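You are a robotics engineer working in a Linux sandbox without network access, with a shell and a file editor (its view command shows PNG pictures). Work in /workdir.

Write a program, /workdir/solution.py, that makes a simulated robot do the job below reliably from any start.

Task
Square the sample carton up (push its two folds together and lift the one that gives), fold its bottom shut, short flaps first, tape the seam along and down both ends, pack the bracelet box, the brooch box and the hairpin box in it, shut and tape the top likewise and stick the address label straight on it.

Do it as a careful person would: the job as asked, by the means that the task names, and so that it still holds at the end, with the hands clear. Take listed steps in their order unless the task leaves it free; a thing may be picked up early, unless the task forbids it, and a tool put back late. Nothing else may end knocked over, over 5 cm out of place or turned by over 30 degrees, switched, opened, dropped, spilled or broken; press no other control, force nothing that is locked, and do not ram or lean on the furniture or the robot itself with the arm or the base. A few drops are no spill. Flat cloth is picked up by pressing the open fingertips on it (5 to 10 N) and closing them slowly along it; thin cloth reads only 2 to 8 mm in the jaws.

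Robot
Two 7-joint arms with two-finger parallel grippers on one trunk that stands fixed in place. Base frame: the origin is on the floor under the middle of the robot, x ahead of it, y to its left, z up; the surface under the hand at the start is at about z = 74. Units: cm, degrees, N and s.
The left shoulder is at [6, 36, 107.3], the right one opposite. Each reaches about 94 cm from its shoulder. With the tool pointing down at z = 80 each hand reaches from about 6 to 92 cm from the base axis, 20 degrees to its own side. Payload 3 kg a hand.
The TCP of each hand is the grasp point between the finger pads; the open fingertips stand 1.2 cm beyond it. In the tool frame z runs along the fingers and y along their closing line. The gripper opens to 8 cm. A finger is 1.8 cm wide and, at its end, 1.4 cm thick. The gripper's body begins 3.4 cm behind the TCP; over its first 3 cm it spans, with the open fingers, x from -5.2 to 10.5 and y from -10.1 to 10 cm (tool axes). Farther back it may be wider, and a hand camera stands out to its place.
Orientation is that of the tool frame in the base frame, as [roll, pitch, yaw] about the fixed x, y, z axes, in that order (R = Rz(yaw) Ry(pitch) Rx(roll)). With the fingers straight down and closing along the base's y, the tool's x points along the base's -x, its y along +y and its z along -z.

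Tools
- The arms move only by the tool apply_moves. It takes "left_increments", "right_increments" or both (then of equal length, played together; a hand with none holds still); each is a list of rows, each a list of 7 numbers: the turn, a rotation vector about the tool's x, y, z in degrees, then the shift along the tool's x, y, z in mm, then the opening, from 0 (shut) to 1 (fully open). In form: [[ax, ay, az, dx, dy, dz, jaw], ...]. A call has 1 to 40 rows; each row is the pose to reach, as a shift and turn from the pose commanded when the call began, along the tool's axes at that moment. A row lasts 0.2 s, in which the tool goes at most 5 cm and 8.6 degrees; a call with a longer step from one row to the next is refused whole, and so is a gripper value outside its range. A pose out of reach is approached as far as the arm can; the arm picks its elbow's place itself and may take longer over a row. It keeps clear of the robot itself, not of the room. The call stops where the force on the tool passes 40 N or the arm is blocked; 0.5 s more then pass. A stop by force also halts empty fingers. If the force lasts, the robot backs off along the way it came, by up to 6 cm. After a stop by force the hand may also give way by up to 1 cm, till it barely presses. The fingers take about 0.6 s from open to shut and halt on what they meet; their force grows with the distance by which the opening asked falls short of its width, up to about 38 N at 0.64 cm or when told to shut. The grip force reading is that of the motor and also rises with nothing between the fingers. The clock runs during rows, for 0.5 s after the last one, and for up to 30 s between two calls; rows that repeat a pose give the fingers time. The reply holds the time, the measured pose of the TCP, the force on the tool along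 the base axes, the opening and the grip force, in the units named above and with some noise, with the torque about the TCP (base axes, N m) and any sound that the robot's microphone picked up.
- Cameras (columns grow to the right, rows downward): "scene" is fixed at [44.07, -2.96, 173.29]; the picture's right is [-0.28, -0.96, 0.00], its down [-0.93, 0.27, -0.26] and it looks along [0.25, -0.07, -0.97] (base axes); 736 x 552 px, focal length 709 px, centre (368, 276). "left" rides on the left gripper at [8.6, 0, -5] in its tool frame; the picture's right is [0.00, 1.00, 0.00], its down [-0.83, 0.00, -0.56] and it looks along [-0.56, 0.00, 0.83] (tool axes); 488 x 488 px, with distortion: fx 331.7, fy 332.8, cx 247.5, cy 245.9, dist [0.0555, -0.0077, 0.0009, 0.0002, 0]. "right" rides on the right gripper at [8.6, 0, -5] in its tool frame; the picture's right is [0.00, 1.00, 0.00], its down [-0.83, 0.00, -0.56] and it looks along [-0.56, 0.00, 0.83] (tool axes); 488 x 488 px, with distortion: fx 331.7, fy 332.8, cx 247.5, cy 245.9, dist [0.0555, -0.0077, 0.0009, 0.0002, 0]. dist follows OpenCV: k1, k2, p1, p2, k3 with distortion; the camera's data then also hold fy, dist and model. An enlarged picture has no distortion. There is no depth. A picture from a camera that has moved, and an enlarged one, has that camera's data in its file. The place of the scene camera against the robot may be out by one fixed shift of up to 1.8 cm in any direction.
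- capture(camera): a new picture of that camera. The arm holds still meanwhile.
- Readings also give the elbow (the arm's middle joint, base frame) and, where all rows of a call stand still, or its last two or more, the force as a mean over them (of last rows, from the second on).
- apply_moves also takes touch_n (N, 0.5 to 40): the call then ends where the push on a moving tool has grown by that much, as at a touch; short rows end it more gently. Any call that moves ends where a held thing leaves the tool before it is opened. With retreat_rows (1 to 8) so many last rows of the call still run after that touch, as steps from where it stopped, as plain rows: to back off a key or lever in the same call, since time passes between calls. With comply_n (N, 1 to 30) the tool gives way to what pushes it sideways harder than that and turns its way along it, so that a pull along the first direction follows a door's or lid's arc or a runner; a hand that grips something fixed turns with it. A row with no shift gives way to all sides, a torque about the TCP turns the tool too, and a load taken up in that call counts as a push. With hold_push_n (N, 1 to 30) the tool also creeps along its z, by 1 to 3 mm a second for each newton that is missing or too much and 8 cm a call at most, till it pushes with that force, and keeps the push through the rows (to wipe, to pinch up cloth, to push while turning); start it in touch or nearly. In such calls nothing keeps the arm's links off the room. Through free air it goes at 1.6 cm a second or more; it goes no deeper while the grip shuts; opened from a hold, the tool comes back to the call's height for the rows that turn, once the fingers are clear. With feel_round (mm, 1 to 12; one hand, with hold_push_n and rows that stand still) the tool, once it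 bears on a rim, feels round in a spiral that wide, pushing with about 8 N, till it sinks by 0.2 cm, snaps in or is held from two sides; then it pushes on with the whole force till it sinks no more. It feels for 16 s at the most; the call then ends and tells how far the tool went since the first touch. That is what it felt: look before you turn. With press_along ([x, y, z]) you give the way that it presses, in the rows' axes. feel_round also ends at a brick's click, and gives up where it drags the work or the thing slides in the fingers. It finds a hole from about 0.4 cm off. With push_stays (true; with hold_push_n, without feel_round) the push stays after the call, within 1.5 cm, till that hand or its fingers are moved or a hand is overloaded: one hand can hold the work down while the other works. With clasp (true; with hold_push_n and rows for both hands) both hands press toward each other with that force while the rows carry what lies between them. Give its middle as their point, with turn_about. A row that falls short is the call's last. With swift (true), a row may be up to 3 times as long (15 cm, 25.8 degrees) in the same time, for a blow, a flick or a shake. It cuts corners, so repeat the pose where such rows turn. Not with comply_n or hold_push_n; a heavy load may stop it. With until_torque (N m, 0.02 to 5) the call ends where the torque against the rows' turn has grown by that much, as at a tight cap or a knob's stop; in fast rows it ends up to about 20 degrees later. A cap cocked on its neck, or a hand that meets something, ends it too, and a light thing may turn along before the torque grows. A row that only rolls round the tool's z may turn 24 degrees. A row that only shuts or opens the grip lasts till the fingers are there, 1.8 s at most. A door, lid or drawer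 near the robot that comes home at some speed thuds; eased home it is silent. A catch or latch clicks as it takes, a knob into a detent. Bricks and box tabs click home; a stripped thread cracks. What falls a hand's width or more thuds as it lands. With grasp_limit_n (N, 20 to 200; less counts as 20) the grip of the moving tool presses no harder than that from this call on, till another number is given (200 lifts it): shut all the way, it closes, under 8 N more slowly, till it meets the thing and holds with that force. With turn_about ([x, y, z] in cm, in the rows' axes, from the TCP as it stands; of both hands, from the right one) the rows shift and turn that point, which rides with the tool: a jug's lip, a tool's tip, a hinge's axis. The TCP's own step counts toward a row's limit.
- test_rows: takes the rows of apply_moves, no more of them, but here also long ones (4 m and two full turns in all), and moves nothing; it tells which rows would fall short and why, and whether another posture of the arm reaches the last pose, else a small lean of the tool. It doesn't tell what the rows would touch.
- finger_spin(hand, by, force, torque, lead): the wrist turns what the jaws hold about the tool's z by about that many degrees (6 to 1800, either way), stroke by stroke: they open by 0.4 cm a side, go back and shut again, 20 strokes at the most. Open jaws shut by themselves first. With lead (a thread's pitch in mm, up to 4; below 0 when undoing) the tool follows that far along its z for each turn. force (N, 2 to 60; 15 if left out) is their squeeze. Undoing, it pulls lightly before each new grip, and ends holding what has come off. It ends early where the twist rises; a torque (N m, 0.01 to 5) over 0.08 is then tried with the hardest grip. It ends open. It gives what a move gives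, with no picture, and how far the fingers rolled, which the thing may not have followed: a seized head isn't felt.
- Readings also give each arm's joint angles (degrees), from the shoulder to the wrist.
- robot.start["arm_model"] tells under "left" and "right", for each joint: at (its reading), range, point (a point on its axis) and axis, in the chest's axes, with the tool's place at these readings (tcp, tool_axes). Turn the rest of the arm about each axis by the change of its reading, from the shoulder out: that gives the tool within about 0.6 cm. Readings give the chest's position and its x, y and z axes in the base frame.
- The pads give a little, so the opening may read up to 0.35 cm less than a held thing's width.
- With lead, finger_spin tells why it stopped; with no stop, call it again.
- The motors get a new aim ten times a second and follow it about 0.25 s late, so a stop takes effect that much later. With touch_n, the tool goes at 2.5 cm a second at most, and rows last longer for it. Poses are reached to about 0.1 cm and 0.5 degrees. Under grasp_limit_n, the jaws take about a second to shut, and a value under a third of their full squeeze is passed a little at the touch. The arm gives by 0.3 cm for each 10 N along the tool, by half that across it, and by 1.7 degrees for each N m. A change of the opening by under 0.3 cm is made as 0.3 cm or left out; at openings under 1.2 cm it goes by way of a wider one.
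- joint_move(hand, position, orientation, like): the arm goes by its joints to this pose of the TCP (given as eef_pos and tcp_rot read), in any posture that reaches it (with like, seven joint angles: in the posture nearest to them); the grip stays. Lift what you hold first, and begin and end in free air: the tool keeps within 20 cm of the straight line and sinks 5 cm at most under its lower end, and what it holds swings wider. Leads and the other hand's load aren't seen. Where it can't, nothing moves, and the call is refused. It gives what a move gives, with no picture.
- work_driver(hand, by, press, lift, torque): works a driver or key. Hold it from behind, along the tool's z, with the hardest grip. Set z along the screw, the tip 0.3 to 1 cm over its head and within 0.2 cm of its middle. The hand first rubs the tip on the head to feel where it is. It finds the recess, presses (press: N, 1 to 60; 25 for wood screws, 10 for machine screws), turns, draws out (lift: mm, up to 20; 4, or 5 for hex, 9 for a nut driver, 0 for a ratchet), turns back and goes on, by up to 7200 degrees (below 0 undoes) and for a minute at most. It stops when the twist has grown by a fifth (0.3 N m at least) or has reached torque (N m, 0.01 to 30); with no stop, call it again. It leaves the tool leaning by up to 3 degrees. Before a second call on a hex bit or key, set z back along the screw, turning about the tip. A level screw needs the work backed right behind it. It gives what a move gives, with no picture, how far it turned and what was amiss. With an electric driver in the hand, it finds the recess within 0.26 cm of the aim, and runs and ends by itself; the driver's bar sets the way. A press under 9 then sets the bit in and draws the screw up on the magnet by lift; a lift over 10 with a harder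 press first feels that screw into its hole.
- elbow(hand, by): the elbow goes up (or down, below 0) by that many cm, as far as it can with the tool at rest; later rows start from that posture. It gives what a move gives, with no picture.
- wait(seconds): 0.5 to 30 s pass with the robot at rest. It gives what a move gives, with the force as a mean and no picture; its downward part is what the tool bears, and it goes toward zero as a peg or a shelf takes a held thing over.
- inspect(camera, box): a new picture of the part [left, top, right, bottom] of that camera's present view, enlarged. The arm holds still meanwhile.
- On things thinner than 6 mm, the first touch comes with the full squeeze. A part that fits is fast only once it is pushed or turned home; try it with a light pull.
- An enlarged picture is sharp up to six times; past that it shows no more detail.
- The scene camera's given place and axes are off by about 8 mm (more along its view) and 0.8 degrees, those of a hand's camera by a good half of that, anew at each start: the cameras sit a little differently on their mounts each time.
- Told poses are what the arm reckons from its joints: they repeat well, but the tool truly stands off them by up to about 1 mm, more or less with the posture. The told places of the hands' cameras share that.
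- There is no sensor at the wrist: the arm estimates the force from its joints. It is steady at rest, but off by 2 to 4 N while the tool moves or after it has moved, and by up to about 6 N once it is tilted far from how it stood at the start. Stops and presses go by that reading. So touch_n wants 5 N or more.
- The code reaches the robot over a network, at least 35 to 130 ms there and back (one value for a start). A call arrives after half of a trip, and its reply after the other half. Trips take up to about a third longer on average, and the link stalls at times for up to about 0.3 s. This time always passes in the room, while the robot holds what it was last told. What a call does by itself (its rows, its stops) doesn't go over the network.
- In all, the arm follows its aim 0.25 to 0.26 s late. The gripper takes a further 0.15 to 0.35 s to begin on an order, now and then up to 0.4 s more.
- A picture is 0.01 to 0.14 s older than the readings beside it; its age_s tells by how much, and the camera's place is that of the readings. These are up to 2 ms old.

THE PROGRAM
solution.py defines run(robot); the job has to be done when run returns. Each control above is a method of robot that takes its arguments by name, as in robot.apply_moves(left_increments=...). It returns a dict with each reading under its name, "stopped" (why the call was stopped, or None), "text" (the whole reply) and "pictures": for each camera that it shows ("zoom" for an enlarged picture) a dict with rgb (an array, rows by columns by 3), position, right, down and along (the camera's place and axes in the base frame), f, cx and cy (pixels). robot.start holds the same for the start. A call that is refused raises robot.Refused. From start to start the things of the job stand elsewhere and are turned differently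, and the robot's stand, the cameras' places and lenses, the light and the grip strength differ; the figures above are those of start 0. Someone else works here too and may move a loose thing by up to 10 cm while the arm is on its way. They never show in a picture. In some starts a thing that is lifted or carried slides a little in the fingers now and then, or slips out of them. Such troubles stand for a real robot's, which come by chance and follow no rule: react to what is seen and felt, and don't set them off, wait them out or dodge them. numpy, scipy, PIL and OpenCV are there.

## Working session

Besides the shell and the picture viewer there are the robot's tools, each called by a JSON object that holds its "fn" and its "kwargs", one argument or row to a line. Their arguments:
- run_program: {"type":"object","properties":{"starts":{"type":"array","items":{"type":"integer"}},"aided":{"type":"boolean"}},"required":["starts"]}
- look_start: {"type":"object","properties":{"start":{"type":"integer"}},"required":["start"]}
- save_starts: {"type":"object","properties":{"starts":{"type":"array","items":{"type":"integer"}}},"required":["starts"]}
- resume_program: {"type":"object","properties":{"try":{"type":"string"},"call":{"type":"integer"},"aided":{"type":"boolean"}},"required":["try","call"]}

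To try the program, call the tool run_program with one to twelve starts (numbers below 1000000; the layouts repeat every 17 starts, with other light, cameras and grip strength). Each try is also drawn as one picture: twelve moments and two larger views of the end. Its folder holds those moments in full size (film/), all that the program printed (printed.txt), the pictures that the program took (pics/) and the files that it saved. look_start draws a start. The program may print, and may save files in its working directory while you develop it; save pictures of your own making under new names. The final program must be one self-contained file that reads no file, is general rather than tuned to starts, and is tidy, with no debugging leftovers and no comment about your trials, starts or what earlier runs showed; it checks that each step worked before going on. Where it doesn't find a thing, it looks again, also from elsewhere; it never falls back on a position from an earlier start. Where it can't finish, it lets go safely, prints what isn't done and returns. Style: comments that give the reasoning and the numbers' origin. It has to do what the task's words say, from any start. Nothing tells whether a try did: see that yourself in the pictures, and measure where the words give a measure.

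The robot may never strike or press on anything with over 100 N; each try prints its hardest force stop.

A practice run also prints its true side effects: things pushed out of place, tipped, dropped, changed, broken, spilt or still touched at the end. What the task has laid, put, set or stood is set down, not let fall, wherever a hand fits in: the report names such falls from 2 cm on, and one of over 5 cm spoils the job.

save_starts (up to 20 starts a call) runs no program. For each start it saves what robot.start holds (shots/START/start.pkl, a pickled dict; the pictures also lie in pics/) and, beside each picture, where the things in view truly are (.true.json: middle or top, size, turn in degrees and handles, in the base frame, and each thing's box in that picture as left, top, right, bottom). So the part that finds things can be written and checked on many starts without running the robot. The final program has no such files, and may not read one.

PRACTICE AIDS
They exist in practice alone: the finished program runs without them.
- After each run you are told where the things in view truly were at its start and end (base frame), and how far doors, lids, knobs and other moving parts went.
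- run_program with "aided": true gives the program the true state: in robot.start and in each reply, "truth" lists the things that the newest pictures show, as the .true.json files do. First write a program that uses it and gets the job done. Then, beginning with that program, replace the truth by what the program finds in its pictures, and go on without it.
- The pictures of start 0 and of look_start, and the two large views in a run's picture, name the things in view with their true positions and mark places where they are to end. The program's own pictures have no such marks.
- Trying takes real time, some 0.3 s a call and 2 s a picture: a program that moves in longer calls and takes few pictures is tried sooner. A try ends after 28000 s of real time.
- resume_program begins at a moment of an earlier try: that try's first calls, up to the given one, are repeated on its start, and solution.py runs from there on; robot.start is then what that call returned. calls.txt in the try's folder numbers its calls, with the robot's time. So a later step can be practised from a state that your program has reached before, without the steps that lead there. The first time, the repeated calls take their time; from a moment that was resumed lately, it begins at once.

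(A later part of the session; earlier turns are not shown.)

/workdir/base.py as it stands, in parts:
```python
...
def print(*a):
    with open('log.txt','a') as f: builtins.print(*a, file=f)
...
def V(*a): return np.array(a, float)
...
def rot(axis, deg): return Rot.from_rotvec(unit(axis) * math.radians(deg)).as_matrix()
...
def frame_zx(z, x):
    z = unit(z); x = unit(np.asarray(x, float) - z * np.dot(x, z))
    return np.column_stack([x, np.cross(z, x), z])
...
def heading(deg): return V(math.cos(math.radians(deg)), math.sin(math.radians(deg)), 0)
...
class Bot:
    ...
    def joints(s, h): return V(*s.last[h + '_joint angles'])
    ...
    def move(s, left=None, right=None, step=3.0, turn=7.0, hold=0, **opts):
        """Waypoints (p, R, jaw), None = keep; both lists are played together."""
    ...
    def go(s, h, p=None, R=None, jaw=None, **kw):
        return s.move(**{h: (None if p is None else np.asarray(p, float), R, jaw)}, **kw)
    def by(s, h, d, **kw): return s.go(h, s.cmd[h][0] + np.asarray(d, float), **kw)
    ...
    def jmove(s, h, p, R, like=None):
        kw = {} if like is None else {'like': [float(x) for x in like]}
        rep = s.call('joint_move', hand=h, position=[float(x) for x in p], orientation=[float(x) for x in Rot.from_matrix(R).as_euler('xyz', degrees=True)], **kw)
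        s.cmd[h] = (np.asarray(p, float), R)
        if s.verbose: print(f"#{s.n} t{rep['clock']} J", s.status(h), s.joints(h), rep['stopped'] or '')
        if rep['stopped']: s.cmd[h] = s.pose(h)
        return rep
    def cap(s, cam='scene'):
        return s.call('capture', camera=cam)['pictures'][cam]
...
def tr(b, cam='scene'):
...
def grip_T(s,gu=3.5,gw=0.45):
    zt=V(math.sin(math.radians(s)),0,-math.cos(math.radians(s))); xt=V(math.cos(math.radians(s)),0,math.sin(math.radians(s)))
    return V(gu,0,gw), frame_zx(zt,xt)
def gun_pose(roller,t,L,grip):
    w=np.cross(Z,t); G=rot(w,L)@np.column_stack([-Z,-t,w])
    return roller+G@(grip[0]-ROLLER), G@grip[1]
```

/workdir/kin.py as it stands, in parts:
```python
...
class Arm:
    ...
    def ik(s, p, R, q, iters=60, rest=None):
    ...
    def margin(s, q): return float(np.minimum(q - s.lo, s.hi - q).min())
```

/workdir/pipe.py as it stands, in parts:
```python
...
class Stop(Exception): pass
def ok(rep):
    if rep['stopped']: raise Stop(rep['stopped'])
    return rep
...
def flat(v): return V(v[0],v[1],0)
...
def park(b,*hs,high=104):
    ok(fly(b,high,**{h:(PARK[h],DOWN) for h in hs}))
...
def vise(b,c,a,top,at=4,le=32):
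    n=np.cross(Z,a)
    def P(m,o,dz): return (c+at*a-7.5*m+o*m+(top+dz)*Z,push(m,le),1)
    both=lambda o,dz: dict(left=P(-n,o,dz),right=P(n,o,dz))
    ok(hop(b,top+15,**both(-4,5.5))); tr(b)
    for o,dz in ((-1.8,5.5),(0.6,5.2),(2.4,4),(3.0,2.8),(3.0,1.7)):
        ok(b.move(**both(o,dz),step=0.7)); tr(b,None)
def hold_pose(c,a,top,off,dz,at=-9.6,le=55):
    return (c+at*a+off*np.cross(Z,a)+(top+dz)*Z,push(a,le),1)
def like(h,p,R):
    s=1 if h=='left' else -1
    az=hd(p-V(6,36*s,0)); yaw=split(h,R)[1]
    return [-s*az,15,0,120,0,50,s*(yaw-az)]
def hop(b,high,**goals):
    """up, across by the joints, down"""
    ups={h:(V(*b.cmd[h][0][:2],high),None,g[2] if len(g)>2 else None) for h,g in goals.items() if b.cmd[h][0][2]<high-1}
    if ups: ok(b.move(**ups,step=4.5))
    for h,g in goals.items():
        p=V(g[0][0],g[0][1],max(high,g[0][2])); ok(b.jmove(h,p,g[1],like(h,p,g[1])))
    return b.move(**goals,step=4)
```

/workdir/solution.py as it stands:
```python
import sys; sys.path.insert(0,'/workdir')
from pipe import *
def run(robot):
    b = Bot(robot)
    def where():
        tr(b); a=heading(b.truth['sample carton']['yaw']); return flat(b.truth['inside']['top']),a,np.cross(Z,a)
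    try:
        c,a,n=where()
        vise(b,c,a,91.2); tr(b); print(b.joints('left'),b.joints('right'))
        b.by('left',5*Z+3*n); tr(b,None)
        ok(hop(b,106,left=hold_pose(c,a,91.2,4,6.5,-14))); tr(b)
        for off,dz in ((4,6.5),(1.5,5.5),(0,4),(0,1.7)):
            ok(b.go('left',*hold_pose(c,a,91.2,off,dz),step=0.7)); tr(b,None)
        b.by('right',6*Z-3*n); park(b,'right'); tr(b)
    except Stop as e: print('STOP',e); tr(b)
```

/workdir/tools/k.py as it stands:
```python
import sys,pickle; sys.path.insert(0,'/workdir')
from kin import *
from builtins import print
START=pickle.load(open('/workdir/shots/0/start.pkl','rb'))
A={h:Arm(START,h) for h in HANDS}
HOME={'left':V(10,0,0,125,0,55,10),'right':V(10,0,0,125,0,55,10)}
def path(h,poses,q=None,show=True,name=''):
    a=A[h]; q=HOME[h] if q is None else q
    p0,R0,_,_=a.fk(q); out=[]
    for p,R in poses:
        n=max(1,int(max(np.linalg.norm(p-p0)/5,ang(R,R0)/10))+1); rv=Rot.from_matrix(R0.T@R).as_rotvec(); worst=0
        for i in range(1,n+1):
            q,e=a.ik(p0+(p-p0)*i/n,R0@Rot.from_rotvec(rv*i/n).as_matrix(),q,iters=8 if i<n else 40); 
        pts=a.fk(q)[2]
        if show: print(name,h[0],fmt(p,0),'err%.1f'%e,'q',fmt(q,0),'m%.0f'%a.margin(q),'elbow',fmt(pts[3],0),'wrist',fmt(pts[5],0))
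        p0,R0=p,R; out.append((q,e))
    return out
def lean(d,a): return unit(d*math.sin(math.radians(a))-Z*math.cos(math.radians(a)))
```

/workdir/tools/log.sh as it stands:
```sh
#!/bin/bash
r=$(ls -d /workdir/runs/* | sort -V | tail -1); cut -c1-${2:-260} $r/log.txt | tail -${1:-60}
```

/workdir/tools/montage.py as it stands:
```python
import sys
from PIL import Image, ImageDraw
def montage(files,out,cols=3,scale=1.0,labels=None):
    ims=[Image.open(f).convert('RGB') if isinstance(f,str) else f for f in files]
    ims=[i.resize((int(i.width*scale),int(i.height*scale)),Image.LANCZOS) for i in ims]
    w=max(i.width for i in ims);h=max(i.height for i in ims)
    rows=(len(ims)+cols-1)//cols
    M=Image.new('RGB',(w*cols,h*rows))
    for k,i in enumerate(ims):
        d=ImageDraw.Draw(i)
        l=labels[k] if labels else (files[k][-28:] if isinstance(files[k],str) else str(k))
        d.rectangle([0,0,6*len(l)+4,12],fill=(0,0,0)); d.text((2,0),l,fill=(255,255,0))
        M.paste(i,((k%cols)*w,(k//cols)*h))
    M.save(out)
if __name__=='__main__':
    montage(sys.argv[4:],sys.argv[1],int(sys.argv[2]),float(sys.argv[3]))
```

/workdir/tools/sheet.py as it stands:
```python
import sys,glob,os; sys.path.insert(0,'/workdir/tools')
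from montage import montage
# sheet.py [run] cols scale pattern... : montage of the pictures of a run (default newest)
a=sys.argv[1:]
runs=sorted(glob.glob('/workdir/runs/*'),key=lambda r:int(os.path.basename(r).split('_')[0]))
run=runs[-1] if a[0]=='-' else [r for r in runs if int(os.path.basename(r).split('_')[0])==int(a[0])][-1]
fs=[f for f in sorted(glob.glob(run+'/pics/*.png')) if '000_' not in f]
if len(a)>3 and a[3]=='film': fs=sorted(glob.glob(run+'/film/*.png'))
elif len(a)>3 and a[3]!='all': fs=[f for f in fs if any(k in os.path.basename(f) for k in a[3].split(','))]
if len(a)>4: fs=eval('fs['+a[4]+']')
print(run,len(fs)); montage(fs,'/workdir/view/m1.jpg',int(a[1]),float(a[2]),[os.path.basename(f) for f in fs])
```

{"fn": "resume_program", "kwargs": {
  "try": "033_start4",
  "call": 73,
  "aided": true
}}

```text
start 4: the program crashed; ended at 142 s after 3 calls; force stops 0; side effects: none; picture: runs/036_start4/film.png
truly, at the start (base frame, cm): sample carton middle [66.5, -14.0, 74.2], turned -93.0 degrees; bracelet box middle [68.0, 6.8, 75.6], turned 150.0 degrees; sample carton inside top [62.3, -13.8, 81.8], turned -93.0 degrees; brooch box middle [51.8, 11.8, 75.8], turned -61.0 degrees; hairpin box middle [51.0, 26.4, 75.5], turned 151.0 degrees; address label middle [78.5, 17.6, 81.5], turned -98.0 degrees; sample carton back bottom flap middle [57.1, -28.5, 75.1], turned to 0.0 degrees (shut 90.0, open 0.0); sample carton front bottom flap middle [57.9, -13.5, 74.2], turned to 0.0 degrees (shut 90.0, open 0.0); sample carton left bottom flap middle [58.5, -10.1, 74.8], turned to 0.0 degrees (shut 90.0, open 0.0); sample carton back wall middle [65.7, -29.0, 75.1], turned to 178.0 degrees (shut 90.0, open 0.0); sample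 carton left wall middle [66.7, -10.5, 74.8], turned to 2.0 degrees (shut 90.0, open 0.0); sample carton back top flap middle [74.3, -29.5, 75.1], turned to 0.0 degrees (shut 90.0, open 0.0); label feeder middle [81.0, 17.2, 77.7], turned -98.0 degrees; sample carton front top flap middle [75.2, -14.5, 74.2], turned to 0.0 degrees (shut 90.0, open 0.0); sample carton left top flap middle [75.0, -11.0, 74.8], turned to 0.0 degrees (shut 90.0, open 0.0); blue tape gun middle [68.7, -51.2, 76.9], turned 13.0 degrees
truly, at the end (base frame, cm): sample carton middle [48.7, -13.2, 86.4], turned -58.0 degrees; bracelet box middle [68.0, 6.8, 75.6], turned 150.0 degrees; sample carton inside top [55.3, -9.1, 90.6], turned -58.0 degrees; brooch box middle [50.7, 12.5, 75.8], turned -73.0 degrees; hairpin box middle [51.0, 26.4, 75.5], turned 151.0 degrees; address label middle [78.5, 17.6, 81.5], turned -98.0 degrees; sample carton left bottom flap middle [51.4, -3.1, 89.8], turned to 104.8 degrees (shut 90.0, open 0.0); sample carton right bottom flap middle [59.5, -15.7, 89.8], turned to 105.3 degrees (shut 90.0, open 0.0); sample carton front bottom flap middle [48.7, -13.2, 95.0], turned to -1.0 degrees (shut 90.0, open 0.0); sample carton back bottom flap middle [62.2, -5.6, 95.0], turned to -1.0 degrees (shut 90.0, open 0.0); sample carton left wall middle [49.6, 0.1, 86.4], turned to 87.3 degrees (shut 90.0, open 0.0); sample carton right wall middle [61.3, -18.9, 86.4], turned to 87.3 degrees (shut 90.0, open 0.0); sample carton back wall middle [62.1, -5.7, 86.4], turned to 92.7 degrees (shut 90.0, open 0.0); sample carton left top flap middle [49.5, 0.1, 78.2], turned to -0.5 degrees (shut 90.0, open 0.0); sample carton right top flap middle [61.3, -18.9, 78.2],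 turned to 0.4 degrees (shut 90.0, open 0.0); sample carton front top flap middle [48.7, -13.2, 77.8], turned to 0.1 degrees (shut 90.0, open 0.0)
truly, parts that move: sample carton back bottom flap turns from 90 (shut) to 0 (open) degrees: 0 at the start, -1 to 0 on the way, -1 at the end; sample carton front bottom flap turns from 90 (shut) to 0 (open) degrees: 0 at the start, -1 to 0 on the way, -1 at the end; sample carton left bottom flap turns from 90 (shut) to 0 (open) degrees: 0 at the start, 0 to 143.7 on the way, 104.8 at the end; sample carton back wall turns from 90 (shut) to 0 (open) degrees: 178 at the start, 92.6 to 178 on the way, 92.7 at the end; sample carton left wall turns from 90 (shut) to 0 (open) degrees: 2 at the start, 2 to 87.4 on the way, 87.3 at the end; sample carton back top flap turns from 90 (shut) to 0 (open) degrees: 0 at the start, 0 to 1.5 on the way, 0.9 at the end; sample carton front top flap turns from 90 (shut) to 0 (open) degrees: 0 at the start, -0.1 to 0.7 on the way, 0.1 at the end; sample carton left top flap turns from 90 (shut) to 0 (open) degrees: 0 at the start, -0.5 to 0 on the way, -0.5 at the end
Traceback (most recent call last):
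  File "solution.py", line 9, in run
    vise(b,c,a,91.2); tr(b); print(b.joints('left'),b.joints('right'))
    ~~~~^^^^^^^^^^^^
  File "/workdir/pipe.py", line 119, in vise
    ok(hop(b,top+15,**both(-4,5.5))); tr(b)
       ~~~^^^^^^^^^^^^^^^^^^^^^^^^^
  File "/workdir/pipe.py", line 133, in hop
    p=V(g[0][0],g[0][1],max(high,g[0][2])); ok(b.jmove(h,p,g[1],like(h,p,g[1])))
                                               ~~~~~~~^^^^^^^^^^^^^^^^^^^^^^^^^
  File "/workdir/base.py", line 98, in jmove
    rep = s.call('joint_move', hand=h, position=[float(x) for x in p], orientation=[float(x) for x in Rot.from_matrix(R).as_euler('xyz', degrees=True)], **kw)
  File "/workdir/base.py", line 42, in call
    return s.take(getattr(s.r, name)(**kw))
                  ~~~~~~~~~~~~~~~~~~^^^^^^
Refused: it found no way there; nothing moved
```

```bash
cd /workdir; tools/log.sh 50 200; python3 tools/sheet.py - 3 0.5 film '[::2]'
```

```text
   T C[48.7, -13.2, 86.4] y-58.0 t90 in[55.3, -9.1, 90.6] -58.0 bb=-1 bt=1 bw=93 fb=-1 lb=105 lt=-0 lw=87 rb=105 rt=0 rw=87
#2 t141.5 L [48.8 1.1 106.1] e0.1/0 F[-0 1 1] w8.0/0 R [61.9 -19.9 106.2] e0.0/0 F[0 -0 -2] w8.0/0 Traceback (most recent call last):
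  File "/workdir/tools/sheet.py", line 10, in <module>
    if len(a)>4: fs=eval('fs['+a[4]+']')
                    ~~~~^^^^^^^^^^^^^^^^
  File "<string>", line 1
    fs[[::2]]
        ^
SyntaxError: invalid syntax
```

View /workdir/view/m1.jpg

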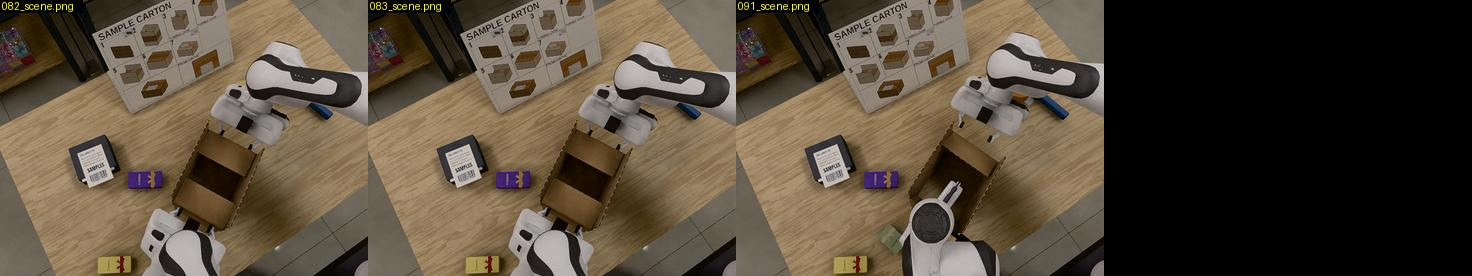

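```bash
cd /workdir; cat > /tmp/a.py <<'E'
import sys; sys.path.insert(0,'/workdir/tools'); sys.path.insert(0,'/workdir')
from k import *
from pipe import push,like,hold_pose
from builtins import print
c=V(55.3,-9.1,0); a=heading(-58); n=np.cross(Z,a)
for at in (0,-3):
  for le in (0,10,20,30):
    m=-n; out=[]
    for o,dz in ((-4,9),(-2,5.5),(3,1.7)):
        p=c+at*a-7.5*m+o*m+(91.2+dz)*Z; R=frame_zx(lean(m,le),-m)
        q,e=A['left'].ik(p,R,like('left',p,R)); out.append(f'{e:.1f} m{A["left"].margin(q):.0f} q4={q[3]:.0f}')
    print(at,le,out)
print(A['left'].lo,A['left'].hi)
E
python3 /tmp/a.py
```

```text
0 0 ['0.0 m67 q4=83', '0.0 m67 q4=88', '0.0 m67 q4=95']
0 10 ['0.0 m64 q4=77', '0.0 m64 q4=83', '0.0 m65 q4=91']
0 20 ['0.0 m60 q4=70', '0.0 m60 q4=77', '0.0 m62 q4=86']
0 30 ['0.0 m54 q4=62', '0.0 m56 q4=70', '0.0 m59 q4=81']
-3 0 ['0.0 m72 q4=92', '0.0 m72 q4=96', '0.0 m71 q4=103']
-3 10 ['0.0 m69 q4=86', '0.0 m69 q4=91', '0.0 m70 q4=99']
-3 20 ['0.0 m66 q4=80', '0.0 m66 q4=86', '0.0 m67 q4=94']
-3 30 ['0.0 m61 q4=73', '0.0 m62 q4=80', '0.0 m64 q4=89']
[-164.  -99. -164.    6. -164.  -33. -209.] [164.  99. 164. 174. 164. 179. 119.]
```

```bash
cd /workdir; python3 - <<'E'
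s=open('pipe.py').read()
s=s.replace("both=lambda o,dz: dict(left=P(-n,o,dz),right=P(n,o,dz))","both=lambda o,dz: dict(right=P(n,o,dz),left=P(-n,o,dz))")
open('pipe.py','w').write(s)
E
sed -i 's/vise(b,c,a,91.2)/vise(b,c,a,91.2,at=2)/' solution.py
```

```text
(no output)
```

{"fn": "resume_program", "kwargs": {
  "try": "033_start4",
  "call": 73,
  "aided": true
}}

```text
start 4: the program ran to its end; ended at 175 s after 24 calls; force stops 0; side effects: sample carton back bottom is still touched; sample carton front bottom is still touched; picture: runs/037_start4/film.png
truly, at the start (base frame, cm): sample carton middle [66.5, -14.0, 74.2], turned -93.0 degrees; bracelet box middle [68.0, 6.8, 75.6], turned 150.0 degrees; sample carton inside top [62.3, -13.8, 81.8], turned -93.0 degrees; brooch box middle [51.8, 11.8, 75.8], turned -61.0 degrees; hairpin box middle [51.0, 26.4, 75.5], turned 151.0 degrees; address label middle [78.5, 17.6, 81.5], turned -98.0 degrees; sample carton back bottom flap middle [57.1, -28.5, 75.1], turned to 0.0 degrees (shut 90.0, open 0.0); sample carton front bottom flap middle [57.9, -13.5, 74.2], turned to 0.0 degrees (shut 90.0, open 0.0); sample carton left bottom flap middle [58.5, -10.1, 74.8], turned to 0.0 degrees (shut 90.0, open 0.0); sample carton back wall middle [65.7, -29.0, 75.1], turned to 178.0 degrees (shut 90.0, open 0.0); sample carton left wall middle [66.7, -10.5, 74.8], turned to 2.0 degrees (shut 90.0, open 0.0); sample carton back top flap middle [74.3, -29.5, 75.1], turned to 0.0 degrees (shut 90.0, open 0.0); label feeder middle [81.0, 17.2, 77.7], turned -98.0 degrees; sample carton front top flap middle [75.2, -14.5, 74.2], turned to 0.0 degrees (shut 90.0, open 0.0); sample carton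 left top flap middle [75.0, -11.0, 74.8], turned to 0.0 degrees (shut 90.0, open 0.0); blue tape gun middle [68.7, -51.2, 76.9], turned 13.0 degrees
truly, at the end (base frame, cm): sample carton middle [48.5, -13.4, 86.4], turned -58.0 degrees; bracelet box middle [68.0, 6.8, 75.6], turned 150.0 degrees; sample carton inside top [55.0, -9.3, 90.6], turned -58.0 degrees; brooch box middle [50.7, 12.5, 75.8], turned -73.0 degrees; hairpin box middle [51.0, 26.4, 75.5], turned 151.0 degrees; address label middle [78.5, 17.6, 81.5], turned -98.0 degrees; sample carton left bottom flap middle [51.2, -3.4, 90.5], turned to 94.1 degrees (shut 90.0, open 0.0); sample carton left wall middle [49.3, -0.1, 86.4], turned to 87.4 degrees (shut 90.0, open 0.0); sample carton front bottom flap middle [51.6, -11.4, 92.3], turned to 73.6 degrees (shut 90.0, open 0.0); sample carton back bottom flap middle [58.9, -7.7, 92.5], turned to 70.4 degrees (shut 90.0, open 0.0); sample carton back wall middle [61.9, -5.8, 86.4], turned to 92.6 degrees (shut 90.0, open 0.0); sample carton left top flap middle [49.3, -0.1, 78.2], turned to -0.5 degrees (shut 90.0, open 0.0); sample carton right bottom flap middle [59.3, -15.8, 90.5], turned to 95.2 degrees (shut 90.0, open 0.0); sample carton front top flap middle [48.7, -13.3, 77.8], turned to 3.1 degrees (shut 90.0, open 0.0); sample carton back top flap middle [61.9, -5.8, 77.8], turned to 0.0 degrees (shut 90.0, open 0.0); sample carton right wall middle [61.2, -19.1, 86.4], turned to 87.4 degrees (shut 90.0, open 0.0)
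truly, parts that move: sample carton back bottom flap turns from 90 (shut) to 0 (open) degrees: 0 at the start, -1 to 81.2 on the way, 70.4 at the end; sample carton front bottom flap turns from 90 (shut) to 0 (open) degrees: 0 at the start, -1 to 85.7 on the way, 73.6 at the end; sample carton left bottom flap turns from 90 (shut) to 0 (open) degrees: 0 at the start, 0 to 104.8 on the way, 94.1 at the end; sample carton back wall turns from 90 (shut) to 0 (open) degrees: 178 at the start, 92.6 to 178 on the way, 92.6 at the end; sample carton left wall turns from 90 (shut) to 0 (open) degrees: 2 at the start, 2 to 87.4 on the way, 87.4 at the end; sample carton back top flap turns from 90 (shut) to 0 (open) degrees: 0 at the start, 0 to 1.4 on the way, 0 at the end; sample carton front top flap turns from 90 (shut) to 0 (open) degrees: 0 at the start, -0.1 to 3.1 on the way, 3.1 at the end; sample carton left top flap turns from 90 (shut) to 0 (open) degrees: 0 at the start, -0.5 to 0 on the way, -0.5 at the end
```

```bash
cd /workdir; tools/log.sh 50 200; python3 tools/sheet.py - 3 0.5 film '::2'
```

```text
   T C[48.7, -13.2, 86.4] y-58.0 t90 in[55.3, -9.1, 90.6] -58.0 bb=-1 bt=1 bw=93 fb=-1 lb=105 lt=-0 lw=87 rb=105 rt=0 rw=87
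#2 t140.8 L [48.7 1.2 106.2] e0.1/0 F[0 2 1] w8.0/0 R [61.9 -19.9 106.2] e0.0/0 F[0 0 -2] w8.0/0 
#3 t143.0 J R [46.6 -16.9 106.2] e0.0/0 F[1 0 -0] w8.0/0 [ 18.4 -27.7   9.1 159.6  22.9  16.8 -24.5] 
#4 t147.7 J L [66.1 -4.7 106.2] e0.0/0 F[-1 0 0] w8.0/0 [  17.2   56.4   23.5   36.9    9.5  103.1 -113.8] 
#5 t149.6 L [66.1 -4.8 96.7] e0.1/0 F[0 -0 0] w8.0/0 R [46.6 -16.9 96.7] e0.0/0 F[-0 1 -0] w8.0/0 
   T C[48.7, -13.2, 86.4] y-58.0 t90 in[55.3, -9.1, 90.6] -58.0 bb=-1 bt=1 bw=93 fb=-1 ft=0 lb=105 lt=-0 lw=87 rb=105 rt=0 rw=87
#7 t151.8 L [64.2 -5.8 96.6] e0.1/0 F[2 1 1] w8.0/0 R [48.5 -15.7 96.7] e0.0/0 F[-2 1 -0] w8.0/0 
   T C[48.8, -13.2, 86.4] y-58.0 t90 in[55.3, -9.2, 90.6] -58.0 bb=0 bt=1 bw=93 fb=0 ft=0 lb=105 lt=-0 lw=87 rb=105 rt=0 rw=87
#8 t153.3 L [62.5 -6.9 96.6] e0.4/0 F[8 4 2] w8.0/0 R [50.4 -14.6 96.4] e0.2/0 F[-8 -2 1] w8.0/0 
   T C[48.8, -13.2, 86.4] y-58.0 t90 in[55.3, -9.1, 90.6] -58.0 bb=23 bt=1 bw=93 fb=25 ft=0 lb=102 lt=-0 lw=87 rb=102 rt=0 rw=87
#9 t154.6 L [61.0 -7.9 95.4] e0.4/0 F[8 6 2] w8.0/0 R [51.9 -13.7 95.2] e0.2/0 F[-7 -4 2] w8.0/0 
   T C[48.9, -13.2, 86.4] y-58.0 t90 in[55.4, -9.1, 90.6] -58.0 bb=48 bt=1 bw=93 fb=49 ft=-0 lb=101 lt=-0 lw=87 rb=101 rt=0 rw=87
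#10 t155.6 L [60.4 -8.2 94.5] e0.5/0 F[2 6 10] w8.0/0 R [52.5 -13.3 94.3] e0.3/0 F[-4 -3 8] w8.0/0 
   T C[48.9, -13.2, 86.4] y-58.0 t90 in[55.4, -9.1, 90.6] -58.0 bb=61 bt=1 bw=93 fb=64 ft=0 lb=98 lt=-0 lw=87 rb=98 rt=0 rw=87
#11 t156.5 L [60.1 -8.6 93.4] e0.5/0 F[-4 2 10] w8.0/0 R [52.6 -13.2 93.3] e0.4/1 F[3 1 10] w8.0/0 
   T C[48.8, -13.3, 86.4] y-58.0 t90 in[55.3, -9.2, 90.6] -58.0 bb=81 bt=0 bw=93 fb=82 ft=1 lb=98 lt=-0 lw=87 rb=98 rt=0 rw=87
   T C[48.8, -13.3, 86.4] y-58.0 t90 in[55.3, -9.2, 90.6] -58.0 bb=81 bt=0 bw=93 fb=82 ft=1 lb=98 lt=-0 lw=87 rb=98 rt=0 rw=87
[  12.4   48.2   29.2   73.7    8.3   75.3 -115.8] [ 47.9   6.4 -11.3 141.5  82.3  -1.4 -77.8]
#13 t157.7 L [62.6 -6.8 97.9] e0.1/0 F[-1 1 -0] w8.0/0 
   T C[48.7, -13.3, 86.4] y-58.0 t90 in[55.2, -9.2, 90.6] -58.0 bb=40 bt=0 bw=93 fb=84 ft=2 lb=98 lt=-0 lw=87 rb=98 rt=0 rw=87
#14 t158.7 L [62.7 -6.8 106.0] e0.1/0 F[0 1 1] w8.0/0 
#15 t162.5 J L [51.2 4.9 106.0] e0.1/0 F[-2 1 3] w8.0/0 [112.2 -32.3 -77.3 150.8  11.8 -13.3 -48.8] 
#16 t164.4 L [51.3 4.9 97.7] e0.1/0 F[-1 1 3] w8.0/0 
   T C[48.7, -13.3, 86.4] y-58.0 t90 in[55.2, -9.2, 90.6] -58.0 bb=40 bt=1 bw=93 fb=85 ft=2 lb=98 lw=87 rb=98 rt=0 rw=87
#18 t166.4 L [53.7 1.2 97.7] e0.1/0 F[-2 1 3] w8.0/0 
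   T C[48.7, -13.3, 86.4] y-58.0 t90 in[55.2, -9.2, 90.6] -58.0 bb=40 bt=1 bw=93 fb=85 ft=2 lb=98 lw=87 rb=98 rt=0 rw=87
#19 t167.8 L [51.5 -0.1 96.8] e0.1/0 F[-1 1 3] w8.0/0 
   T C[48.7, -13.3, 86.4] y-58.0 t90 in[55.2, -9.2, 90.6] -58.0 bb=40 bw=93 fb=85 ft=2 lb=97 lt=-0 lw=87 rb=98 rt=0 rw=87
#20 t169.1 L [50.2 -0.9 95.3] e0.2/0 F[0 2 7] w8.0/1 
   T C[48.6, -13.3, 86.4] y-58.0 t90 in[55.1, -9.3, 90.6] -58.0 bb=53 bw=93 fb=86 ft=2 lb=94 lt=-0 lw=87 rb=95 rt=0 rw=87
#21 t170.5 L [50.2 -0.8 93.9] e1.0/0 F[0 2 8] w8.0/1  left hand out of reach, approached as far as the arm can: row 4 (row 4: joint 6 at its end (1 is at the shoulder); short by 0.8 cm and 0.0 degrees
   T C[48.6, -13.4, 86.4] y-58.0 t90 in[55.1, -9.3, 90.6] -58.0 bb=72 bw=93 fb=86 ft=2 lb=94 lt=-0 lw=87 rb=95 rt=0 rw=87
#22 t171.9 R [50.0 -14.8 98.9] e0.0/0 F[1 0 -1] w8.0/0 
#23 t174.8 R [45.0 -45.0 104.0] e0.0/0 F[1 0 1] w8.0/0 
   T C[48.5, -13.4, 86.4] y-58.0 t90 in[55.0, -9.3, 90.6] -58.0 bb=70 bt=0 bw=93 fb=74 ft=3 lb=94 lt=-0 lw=87 rb=95 rw=87
/workdir/runs/037_start4 6
```

View /workdir/view/m1.jpg

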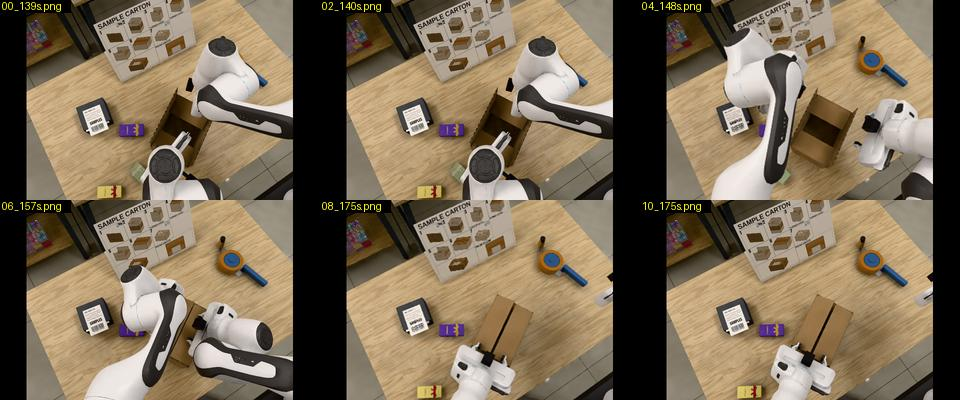

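```bash
cd /workdir
cat runs/028*/solution.py; cut -c1-200 runs/028*/log.txt | tail -20; tail -3 runs/037*/calls.txt; cat tools/gunk.py
```

```text
import sys; sys.path.insert(0,'/workdir')
from base import *
def gt(b):
    g=b.truth['blue tape gun']; print('  gun',g['centre'],g['yaw'],g['tilt'],g.get('handles'),g['foot_top_z'],[k for k in b.seen if 'tape' in k])
def run(robot):
    b = Bot(robot)
    g=b.truth['blue tape gun']; H=V(*g['handles'][0]); G=rot(Z,g['yaw'])
    grip=grip_T(29)
    p,R=H+G@grip[0],G@grip[1]
    b.jmove('right',p+12*Z,R,like=[-30,20,10,110,0,50,-165])
    pv,Rv=view_pose(V(62,-30,82),V(0.1,-1,-0.35),32,-X); b.jmove('left',pv,Rv)
    b.cap('right')
    b.go('right',p+1*Z,jaw=0.6); b.go('right',p-1*Z,touch_n=6,step=0.5)
    b.by('right',0.15*Z)
    b.grip('right',0,hold=4); b.cap('left'); gt(b)
    b.by('right',12*Z,step=1.5,hold=3); b.cap('left'); gt(b); b.cap('scene'); gt(b)
    b.by('right',13*Z)
    t=heading(135)
    b.go('right',*gun_pose(V(68,-34,82),t,0,grip),hold=3); print(b.joints('right')); b.cap('left'); gt(b); b.cap('right'); b.cap('scene'); gt(b)
#1 t5.6 J R [63.4 -54.2 89.4] e0.0/0 F[-0 2 -1] w8.0/0 [ -76.1   34.3   51.5  129.7  -39.     8.1 -189.9] 
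#2 t8.6 J L [60.2 -6.8 86.0] e0.6/1 F[-1 -1 6] w8.0/0 [-19.4  71.   49.9 101.2  87.   58.4  12. ] 
#4 t10.0 R [63.4 -54.2 78.5] e0.1/0 F[1 1 0] w4.8/0  the left wrist leant on something, up to 24 N
#5 t11.4 R [63.4 -54.3 76.5] e0.2/0 F[-2 0 5] w4.8/0  the left wrist leant on something, up to 18 N
#6 t12.1 R [63.4 -54.2 76.7] e0.2/0 F[-1 1 3] w4.8/0  the left wrist leant on something, up to 16 N
#7 t14.1 R [63.4 -54.2 76.6] e0.1/0 F[1 1 1] w2.2/28  the left wrist leant on something, up to 14 N
  gun [68.7, -51.2, 77.1] 13.0 3 [[60.0, -55.0, 76.6]] [73.3, 80.9] ['blue tape gun']
#9 t16.9 R [63.4 -54.2 88.5] e0.1/0 F[0 0 -5] w2.2/27  the left wrist leant on something, up to 10 N
  gun [68.7, -51.2, 89.0] 13.0 3 [[60.0, -55.0, 88.4]] [85.2, 92.8] ['blue tape gun']
  gun [68.7, -51.2, 89.0] 13.0 3 [[60.0, -55.0, 88.4]] [85.2, 92.8] ['blue tape gun']
#12 t18.6 R [63.3 -54.2 101.5] e0.1/0 F[-1 1 -5] w2.2/28  the left wrist leant on something, up to 7 N
#13 t24.4 R [69.9 -36.6 101.7] e0.0/0 F[1 1 -4] w2.2/28  the left wrist leant on something, up to 7 N
[ -78.8   45.3   81.3  126.8   40.8    9.4 -100.9]
  gun [70.8, -38.2, 95.8] -133.0 86 [[70.0, -36.5, 105.1]] [80.3, 111.3] ['blue tape gun']
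  gun [70.8, -38.2, 95.8] -133.0 86 [[70.0, -36.5, 105.1]] [80.3, 111.3] ['blue tape gun']
95 171.9 s apply_moves
96 174.8 s apply_moves
97 174.9 s capture
import sys; sys.path.insert(0,'/workdir/tools')
from k import *
import itertools
from multiprocessing import Pool
ROLLER=V(23.2,-3.2,0)
def grip_T(s,gu=3.5):
    # tool frame in gun axes
    zt=V(math.sin(math.radians(s)),0,-math.cos(math.radians(s))); xt=V(math.cos(math.radians(s)),0,math.sin(math.radians(s)))
    return V(gu,0,0), frame_zx(zt,xt)
def gun_pose(roller,t,L,s):
    w=np.cross(Z,t); G=rot(w,L)@np.column_stack([-Z,-t,w])
    gp,gR=grip_T(s)
    return roller+G@(gp-ROLLER), G@gR
def test(a):
    cx,cy,psi,s,show=a
    t=heading(psi); c=V(cx,cy,84.3)
    gp,gR=grip_T(s); G=np.column_stack([heading(0),heading(90),Z])
    pick=(V(60,-57,76.9)+G@gp,G@gR)
    q0=V(-10,20,0,110,0,50,-165)
    q,e=A['right'].ik(*pick,q0,iters=100)
    poses=[(pick[0]+25*Z,pick[1]),gun_pose(c-14*t+3*Z,t,-15,s),gun_pose(c-12.6*t-5*Z,t,-15,s),gun_pose(c-11*t+1.2*Z,t,-15,s),gun_pose(c+1.2*Z,t,0,s),gun_pose(c+11*t+1.2*Z,t,20,s),gun_pose(c+12.6*t,t,55,s),gun_pose(c+12.6*t-7*Z,t,55,s),gun_pose(c+13.6*t-7*Z,t,20,s)]
    o=path('right',poses,q,show=show)
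    return a,max(e for q,e in o),min(A['right'].margin(q) for q,e in o)
if __name__=='__main__':
    L=[(cx,cy,psi,s,False) for cx in (52,60) for cy in (-5,-15,-25) for psi in (180,165,150,135,120,90) for s in (29,45)]
    with Pool(8) as P:
        for a,e,m in P.map(test,L): print(a[:4],'err%.1f m%.0f'%(e,m))
```

```bash
cd /workdir; cat >> pipe.py <<'E'
GRIP=grip_T(25.5,3.5,0)
def gt(b):
    g=b.truth['blue tape gun']; print('  gun',g['centre'],g['yaw'],g['tilt'],g.get('handles'),[k for k in b.seen if 'tape' in k])
def take_gun(b):
    g=b.truth['blue tape gun']; H=V(*g['handles'][0]); G=rot(Z,g['yaw'])
    grip=grip_T(29); p,R=H+G@grip[0],G@grip[1]
    b.jmove('right',p+12*Z,R,like=[-30,20,10,110,0,50,-165])
    b.go('right',p+1*Z,jaw=0.6); b.go('right',p-1*Z,touch_n=6,step=0.5)
    b.by('right',0.15*Z)
    b.grip('right',0,hold=4)
    b.by('right',12*Z,step=1.5); b.by('right',20*Z)
E
cat > solution.py <<'E'
import sys; sys.path.insert(0,'/workdir')
from pipe import *
def run(robot):
    b = Bot(robot)
    def where():
        tr(b); a=heading(b.truth['sample carton']['yaw']); return flat(b.truth['inside']['top']),a,np.cross(Z,a)
    try:
        c,a,n=where()
        b.go('left',*hold_pose(c,a,91.2,0,2.5,-8,30),step=0.7,turn=4); tr(b,None)
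        b.go('left',*hold_pose(c,a,91.2,0,1.4,-8,30),step=0.5); tr(b,None); print(b.joints('left'))
        take_gun(b); t=-a; top=91.56
        G=lambda s,z,L: gun_pose(c+s*t+(top+z)*Z,t,L,GRIP)
        ok(b.go('right',*G(-18,2,-10))); print(b.joints('right'))
        ok(b.go('right',*G(-14,-5,-10))); b.cap('right')
        b.go('right',*G(-11,-5,-10),touch_n=7,step=0.4); tr(b); gt(b)
        p=b.cmd['right'][0]; s0=(p-G(0,-5,-10)[0])@t+0.15; print('s0',s0)
        ok(b.go('right',*G(s0,-5,-10),hold=2))
        ok(b.go('right',*G(s0,-2,-10),step=0.5)); tr(b,None); b.cap('right')
        ok(b.go('right',*G(s0,0,-10),step=0.5)); tr(b,None)
        ok(b.move(right=[G(s0+1.2-1.2*math.cos(k),1.05*math.sin(k),-10) for k in (.4,.8,1.2,1.57)],step=0.4)); tr(b,None)
        ok(b.go('right',*G(-8,1.0,-5),step=0.5)); tr(b); b.cap('right')
        ok(b.go('right',*G(-3,1.0,-5),step=0.5)); tr(b); b.cap('right'); b.cap('left'); print(b.last['text'])
    except Stop as e: print('STOP',e); tr(b)
E
```

```text
(no output)
```

{"fn": "resume_program", "kwargs": {
  "try": "037_start4",
  "call": 97,
  "aided": true
}}

```text
start 4: the program crashed; ended at 178 s after 3 calls; force stops 0; side effects: sample carton back bottom is still touched; sample carton front bottom is still touched; picture: runs/038_start4/film.png
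truly, at the start (base frame, cm): sample carton middle [66.5, -14.0, 74.2], turned -93.0 degrees; bracelet box middle [68.0, 6.8, 75.6], turned 150.0 degrees; sample carton inside top [62.3, -13.8, 81.8], turned -93.0 degrees; brooch box middle [51.8, 11.8, 75.8], turned -61.0 degrees; hairpin box middle [51.0, 26.4, 75.5], turned 151.0 degrees; address label middle [78.5, 17.6, 81.5], turned -98.0 degrees; sample carton back bottom flap middle [57.1, -28.5, 75.1], turned to 0.0 degrees (shut 90.0, open 0.0); sample carton front bottom flap middle [57.9, -13.5, 74.2], turned to 0.0 degrees (shut 90.0, open 0.0); sample carton left bottom flap middle [58.5, -10.1, 74.8], turned to 0.0 degrees (shut 90.0, open 0.0); sample carton back wall middle [65.7, -29.0, 75.1], turned to 178.0 degrees (shut 90.0, open 0.0); sample carton left wall middle [66.7, -10.5, 74.8], turned to 2.0 degrees (shut 90.0, open 0.0); sample carton back top flap middle [74.3, -29.5, 75.1], turned to 0.0 degrees (shut 90.0, open 0.0); label feeder middle [81.0, 17.2, 77.7], turned -98.0 degrees; sample carton front top flap middle [75.2, -14.5, 74.2], turned to 0.0 degrees (shut 90.0, open 0.0); sample carton left top flap middle [75.0, -11.0, 74.8], turned to 0.0 degrees (shut 90.0, open 0.0); blue tape gun middle [68.7, -51.2, 76.9], turned 13.0 degrees
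truly, at the end (base frame, cm): sample carton middle [48.5, -13.4, 86.4], turned -58.0 degrees; bracelet box middle [68.0, 6.8, 75.6], turned 150.0 degrees; sample carton inside top [55.0, -9.3, 90.6], turned -58.0 degrees; brooch box middle [50.7, 12.5, 75.8], turned -73.0 degrees; hairpin box middle [51.0, 26.4, 75.5], turned 151.0 degrees; address label middle [78.5, 17.6, 81.5], turned -98.0 degrees; sample carton left bottom flap middle [51.2, -3.4, 90.6], turned to 94.0 degrees (shut 90.0, open 0.0); sample carton left wall middle [49.3, -0.1, 86.4], turned to 87.4 degrees (shut 90.0, open 0.0); sample carton front bottom flap middle [51.7, -11.4, 92.2], turned to 75.9 degrees (shut 90.0, open 0.0); sample carton back bottom flap middle [58.8, -7.7, 92.3], turned to 74.4 degrees (shut 90.0, open 0.0); sample carton back wall middle [61.9, -5.8, 86.4], turned to 92.6 degrees (shut 90.0, open 0.0); sample carton left top flap middle [49.3, -0.1, 78.1], turned to -0.5 degrees (shut 90.0, open 0.0); sample carton right bottom flap middle [59.3, -15.8, 90.5], turned to 95.2 degrees (shut 90.0, open 0.0); sample carton front top flap middle [48.7, -13.3, 77.8], turned to 3.1 degrees (shut 90.0, open 0.0); sample carton back top flap middle [61.9, -5.8, 77.8], turned to -0.0 degrees (shut 90.0, open 0.0); sample carton right wall middle [61.2, -19.1, 86.4], turned to 87.4 degrees (shut 90.0, open 0.0)
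truly, parts that move: sample carton back bottom flap turns from 90 (shut) to 0 (open) degrees: 0 at the start, -1 to 81.2 on the way, 74.4 at the end; sample carton front bottom flap turns from 90 (shut) to 0 (open) degrees: 0 at the start, -1 to 85.7 on the way, 75.9 at the end; sample carton left bottom flap turns from 90 (shut) to 0 (open) degrees: 0 at the start, 0 to 104.8 on the way, 94 at the end; sample carton back wall turns from 90 (shut) to 0 (open) degrees: 178 at the start, 92.6 to 178 on the way, 92.6 at the end; sample carton left wall turns from 90 (shut) to 0 (open) degrees: 2 at the start, 2 to 87.4 on the way, 87.4 at the end; sample carton back top flap turns from 90 (shut) to 0 (open) degrees: 0 at the start, 0 to 1.4 on the way, -0 at the end; sample carton front top flap turns from 90 (shut) to 0 (open) degrees: 0 at the start, -0.1 to 3.1 on the way, 3.1 at the end; sample carton left top flap turns from 90 (shut) to 0 (open) degrees: 0 at the start, -0.5 to 0 on the way, -0.5 at the end
Traceback (most recent call last):
  File "solution.py", line 11, in run
    take_gun(b); t=-a; top=91.56
    ~~~~~~~~^^^
  File "/workdir/pipe.py", line 139, in take_gun
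    g=b.truth['blue tape gun']; H=V(*g['handles'][0]); G=rot(Z,g['yaw'])
      ~~~~~~~^^^^^^^^^^^^^^^^^
KeyError: 'blue tape gun'
```

```bash
cd /workdir; tools/log.sh 60 200; python3 tools/sheet.py - 4 0.6 all
```

```text
   T C[48.5, -13.4, 86.4] y-58.0 t90 in[55.0, -9.3, 90.6] -58.0 bb=70 bt=0 bw=93 fb=74 ft=3 lb=94 lt=-0 lw=87 rb=95 rw=87
#2 t176.7 L [50.6 -1.8 93.9] e0.8/10 F[-1 3 9] w8.0/1  left hand out of reach, approached as far as the arm can: row 6 (row 6: joint 1 at its end (1 is at the shoulder); short by 0.6 cm and 6.0 degree
   SHORT left [ 163.9  -22.5 -121.9  141.1   18.2  -11.2  -43.8]
   T C[48.5, -13.4, 86.4] y-58.0 t90 in[55.1, -9.3, 90.6] -58.0 bb=74 bt=0 bw=93 fb=76 ft=3 lb=94 lt=-0 lw=87 rb=95 rw=87
#3 t177.5 L [50.5 -1.7 93.9] e1.5/10 F[1 1 10] w8.0/1  left hand out of reach, approached as far as the arm can: row 1 (row 1: joint 1 at its end (1 is at the shoulder); short by 0.5 cm and 3.0 degree
   SHORT left [ 163.7  -22.6 -121.8  141.2   18.1  -11.4  -43.8]
   T C[48.5, -13.4, 86.4] y-58.0 t90 in[55.0, -9.3, 90.6] -58.0 bb=74 bt=-0 bw=93 fb=76 ft=3 lb=94 lt=-0 lw=87 rb=95 rw=87
[ 163.7  -22.6 -121.8  141.2   18.1  -11.4  -43.8]
/workdir/runs/038_start4 2
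```

View /workdir/view/m1.jpg

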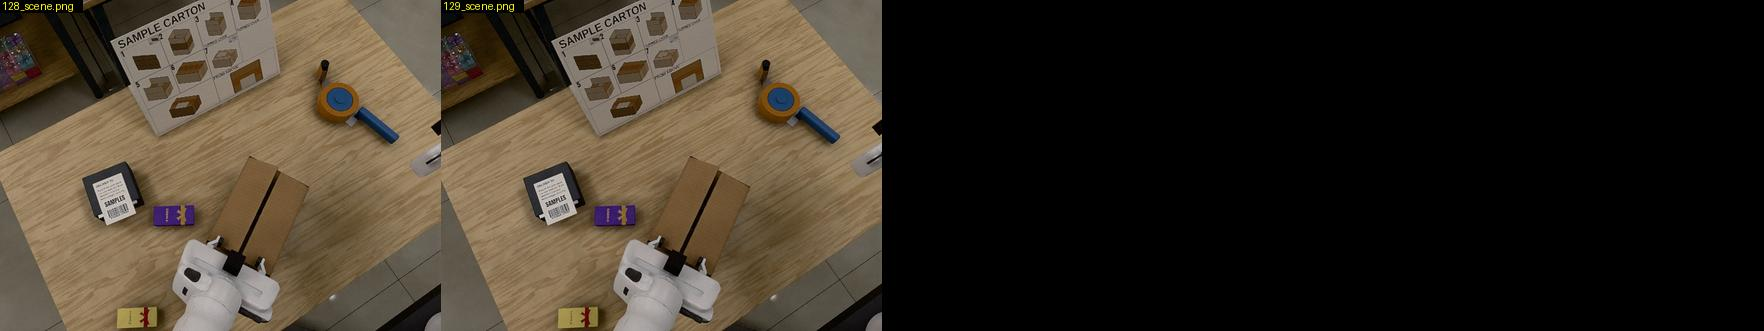

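```bash
cd /workdir; python3 - <<'E'
s=open('pipe.py').read()
s=s.replace("""def take_gun(b):
    g=b.truth['blue tape gun']; H=V(*g['handles'][0]); G=rot(Z,g['yaw'])""","""def take_gun(b,g=None):
    g=g or b.truth['blue tape gun']; G=rot(Z,g['yaw']); H=V(*g['centre'][:2],76.6)-G@V(9.3,1.7,0)""")
s=s.replace("""    g=b.truth['blue tape gun']; print('  gun',g['centre'],g['yaw'],g['tilt'],g.get('handles'),[k for k in b.seen if 'tape' in k])""","""    for k in b.seen:
        if 'tape' in k: print('  ',{a:v for a,v in b.truth[k].items() if a!='box'})""")
open('pipe.py','w').write(s)
s=open('solution.py').read()
s=s.replace("""        b.go('left',*hold_pose(c,a,91.2,0,2.5,-8,30),step=0.7,turn=4); tr(b,None)
        b.go('left',*hold_pose(c,a,91.2,0,1.4,-8,30),step=0.5); tr(b,None); print(b.joints('left'))
        take_gun(b);""","""        b.move(left=(b.cmd['left'][0]-0.7*Z,),right=(b.cmd['right'][0]-0.7*Z,),hold=2); tr(b,None)
        b.move(left=(b.cmd['left'][0]+8*Z+3*n,),right=(b.cmd['right'][0]+8*Z-3*n,)); tr(b,None)
        park(b,'right')
        H=lambda z: (c-8*a+(91.56+1.2+z)*Z,frame_zx(lean(a,15),-a),0.6)
        ok(hop(b,106,left=H(6)))
        for z in (3,1,0,-0.5): b.go('left',*H(z),step=0.5); tr(b,None)
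        print(b.joints('left'))
        take_gun(b,dict(centre=[68.7,-51.2],yaw=13));""")
open('solution.py','w').write(s)
E
sed -n 84,88p runs/037*/calls.txt
```

```text
84 156.5 s apply_moves
85 156.8 s capture
86 157.7 s apply_moves
87 158.7 s apply_moves
88 162.5 s joint_move
```

{"fn": "resume_program", "kwargs": {
  "try": "037_start4",
  "call": 85,
  "aided": true
}}

```text
start 4: the program ran to its end; ended at 209 s after 35 calls; force stops 0; side effects: sample carton back bottom is still touched; sample carton front bottom is still touched; sample gun is still touched; picture: runs/039_start4/film.png
truly, at the start (base frame, cm): sample carton middle [66.5, -14.0, 74.2], turned -93.0 degrees; bracelet box middle [68.0, 6.8, 75.6], turned 150.0 degrees; sample carton inside top [62.3, -13.8, 81.8], turned -93.0 degrees; brooch box middle [51.8, 11.8, 75.8], turned -61.0 degrees; hairpin box middle [51.0, 26.4, 75.5], turned 151.0 degrees; address label middle [78.5, 17.6, 81.5], turned -98.0 degrees; sample carton back bottom flap middle [57.1, -28.5, 75.1], turned to 0.0 degrees (shut 90.0, open 0.0); sample carton front bottom flap middle [57.9, -13.5, 74.2], turned to 0.0 degrees (shut 90.0, open 0.0); sample carton left bottom flap middle [58.5, -10.1, 74.8], turned to 0.0 degrees (shut 90.0, open 0.0); sample carton back wall middle [65.7, -29.0, 75.1], turned to 178.0 degrees (shut 90.0, open 0.0); sample carton left wall middle [66.7, -10.5, 74.8], turned to 2.0 degrees (shut 90.0, open 0.0); sample carton back top flap middle [74.3, -29.5, 75.1], turned to 0.0 degrees (shut 90.0, open 0.0); label feeder middle [81.0, 17.2, 77.7], turned -98.0 degrees; sample carton front top flap middle [75.2, -14.5, 74.2], turned to 0.0 degrees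 (shut 90.0, open 0.0); sample carton left top flap middle [75.0, -11.0, 74.8], turned to 0.0 degrees (shut 90.0, open 0.0); blue tape gun middle [68.7, -51.2, 76.9], turned 13.0 degrees
truly, at the end (base frame, cm): sample carton middle [48.6, -11.8, 86.4], turned -60.0 degrees; bracelet box middle [68.0, 6.8, 75.6], turned 150.0 degrees; sample carton inside top [55.2, -8.0, 90.6], turned -60.0 degrees; brooch box middle [50.7, 12.5, 75.8], turned -73.0 degrees; hairpin box middle [51.0, 26.4, 75.5], turned 151.0 degrees; address label middle [78.5, 17.6, 81.5], turned -98.0 degrees; sample carton left bottom flap middle [51.6, -1.9, 90.5], turned to 94.8 degrees (shut 90.0, open 0.0); sample carton left wall middle [49.9, 1.5, 86.4], turned to 87.4 degrees (shut 90.0, open 0.0); sample carton front bottom flap middle [51.9, -9.9, 91.3], turned to 88.1 degrees (shut 90.0, open 0.0); blue tape gun middle [60.8, -19.4, 107.1], turned -82.0 degrees; sample carton back bottom flap middle [58.9, -6.7, 91.3], turned to 88.4 degrees (shut 90.0, open 0.0); sample carton back wall middle [62.2, -4.8, 86.4], turned to 92.6 degrees (shut 90.0, open 0.0); sample carton right bottom flap middle [59.2, -14.6, 90.4], turned to 96.9 degrees (shut 90.0, open 0.0); sample carton left top flap middle [49.9, 1.5, 78.2], turned to -0.5 degrees (shut 90.0, open 0.0); sample carton right wall middle [60.9, -18.0, 86.4], turned to 87.4 degrees (shut 90.0, open 0.0); label feeder middle [81.0, 17.2, 77.7], turned -98.0 degrees
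truly, parts that move: sample carton back bottom flap turns from 90 (shut) to 0 (open) degrees: 0 at the start, -1 to 90.5 on the way, 88.4 at the end; sample carton front bottom flap turns from 90 (shut) to 0 (open) degrees: 0 at the start, -1 to 90.5 on the way, 88.1 at the end; sample carton left bottom flap turns from 90 (shut) to 0 (open) degrees: 0 at the start, 0 to 104.8 on the way, 94.8 at the end; sample carton back wall turns from 90 (shut) to 0 (open) degrees: 178 at the start, 92.6 to 178 on the way, 92.6 at the end; sample carton left wall turns from 90 (shut) to 0 (open) degrees: 2 at the start, 2 to 87.4 on the way, 87.4 at the end; sample carton back top flap turns from 90 (shut) to 0 (open) degrees: 0 at the start, 0 to 3.4 on the way, 1.8 at the end; sample carton front top flap turns from 90 (shut) to 0 (open) degrees: 0 at the start, -0.1 to 1.3 on the way, 0.8 at the end; sample carton left top flap turns from 90 (shut) to 0 (open) degrees: 0 at the start, -0.5 to 0 on the way, -0.5 at the end
```

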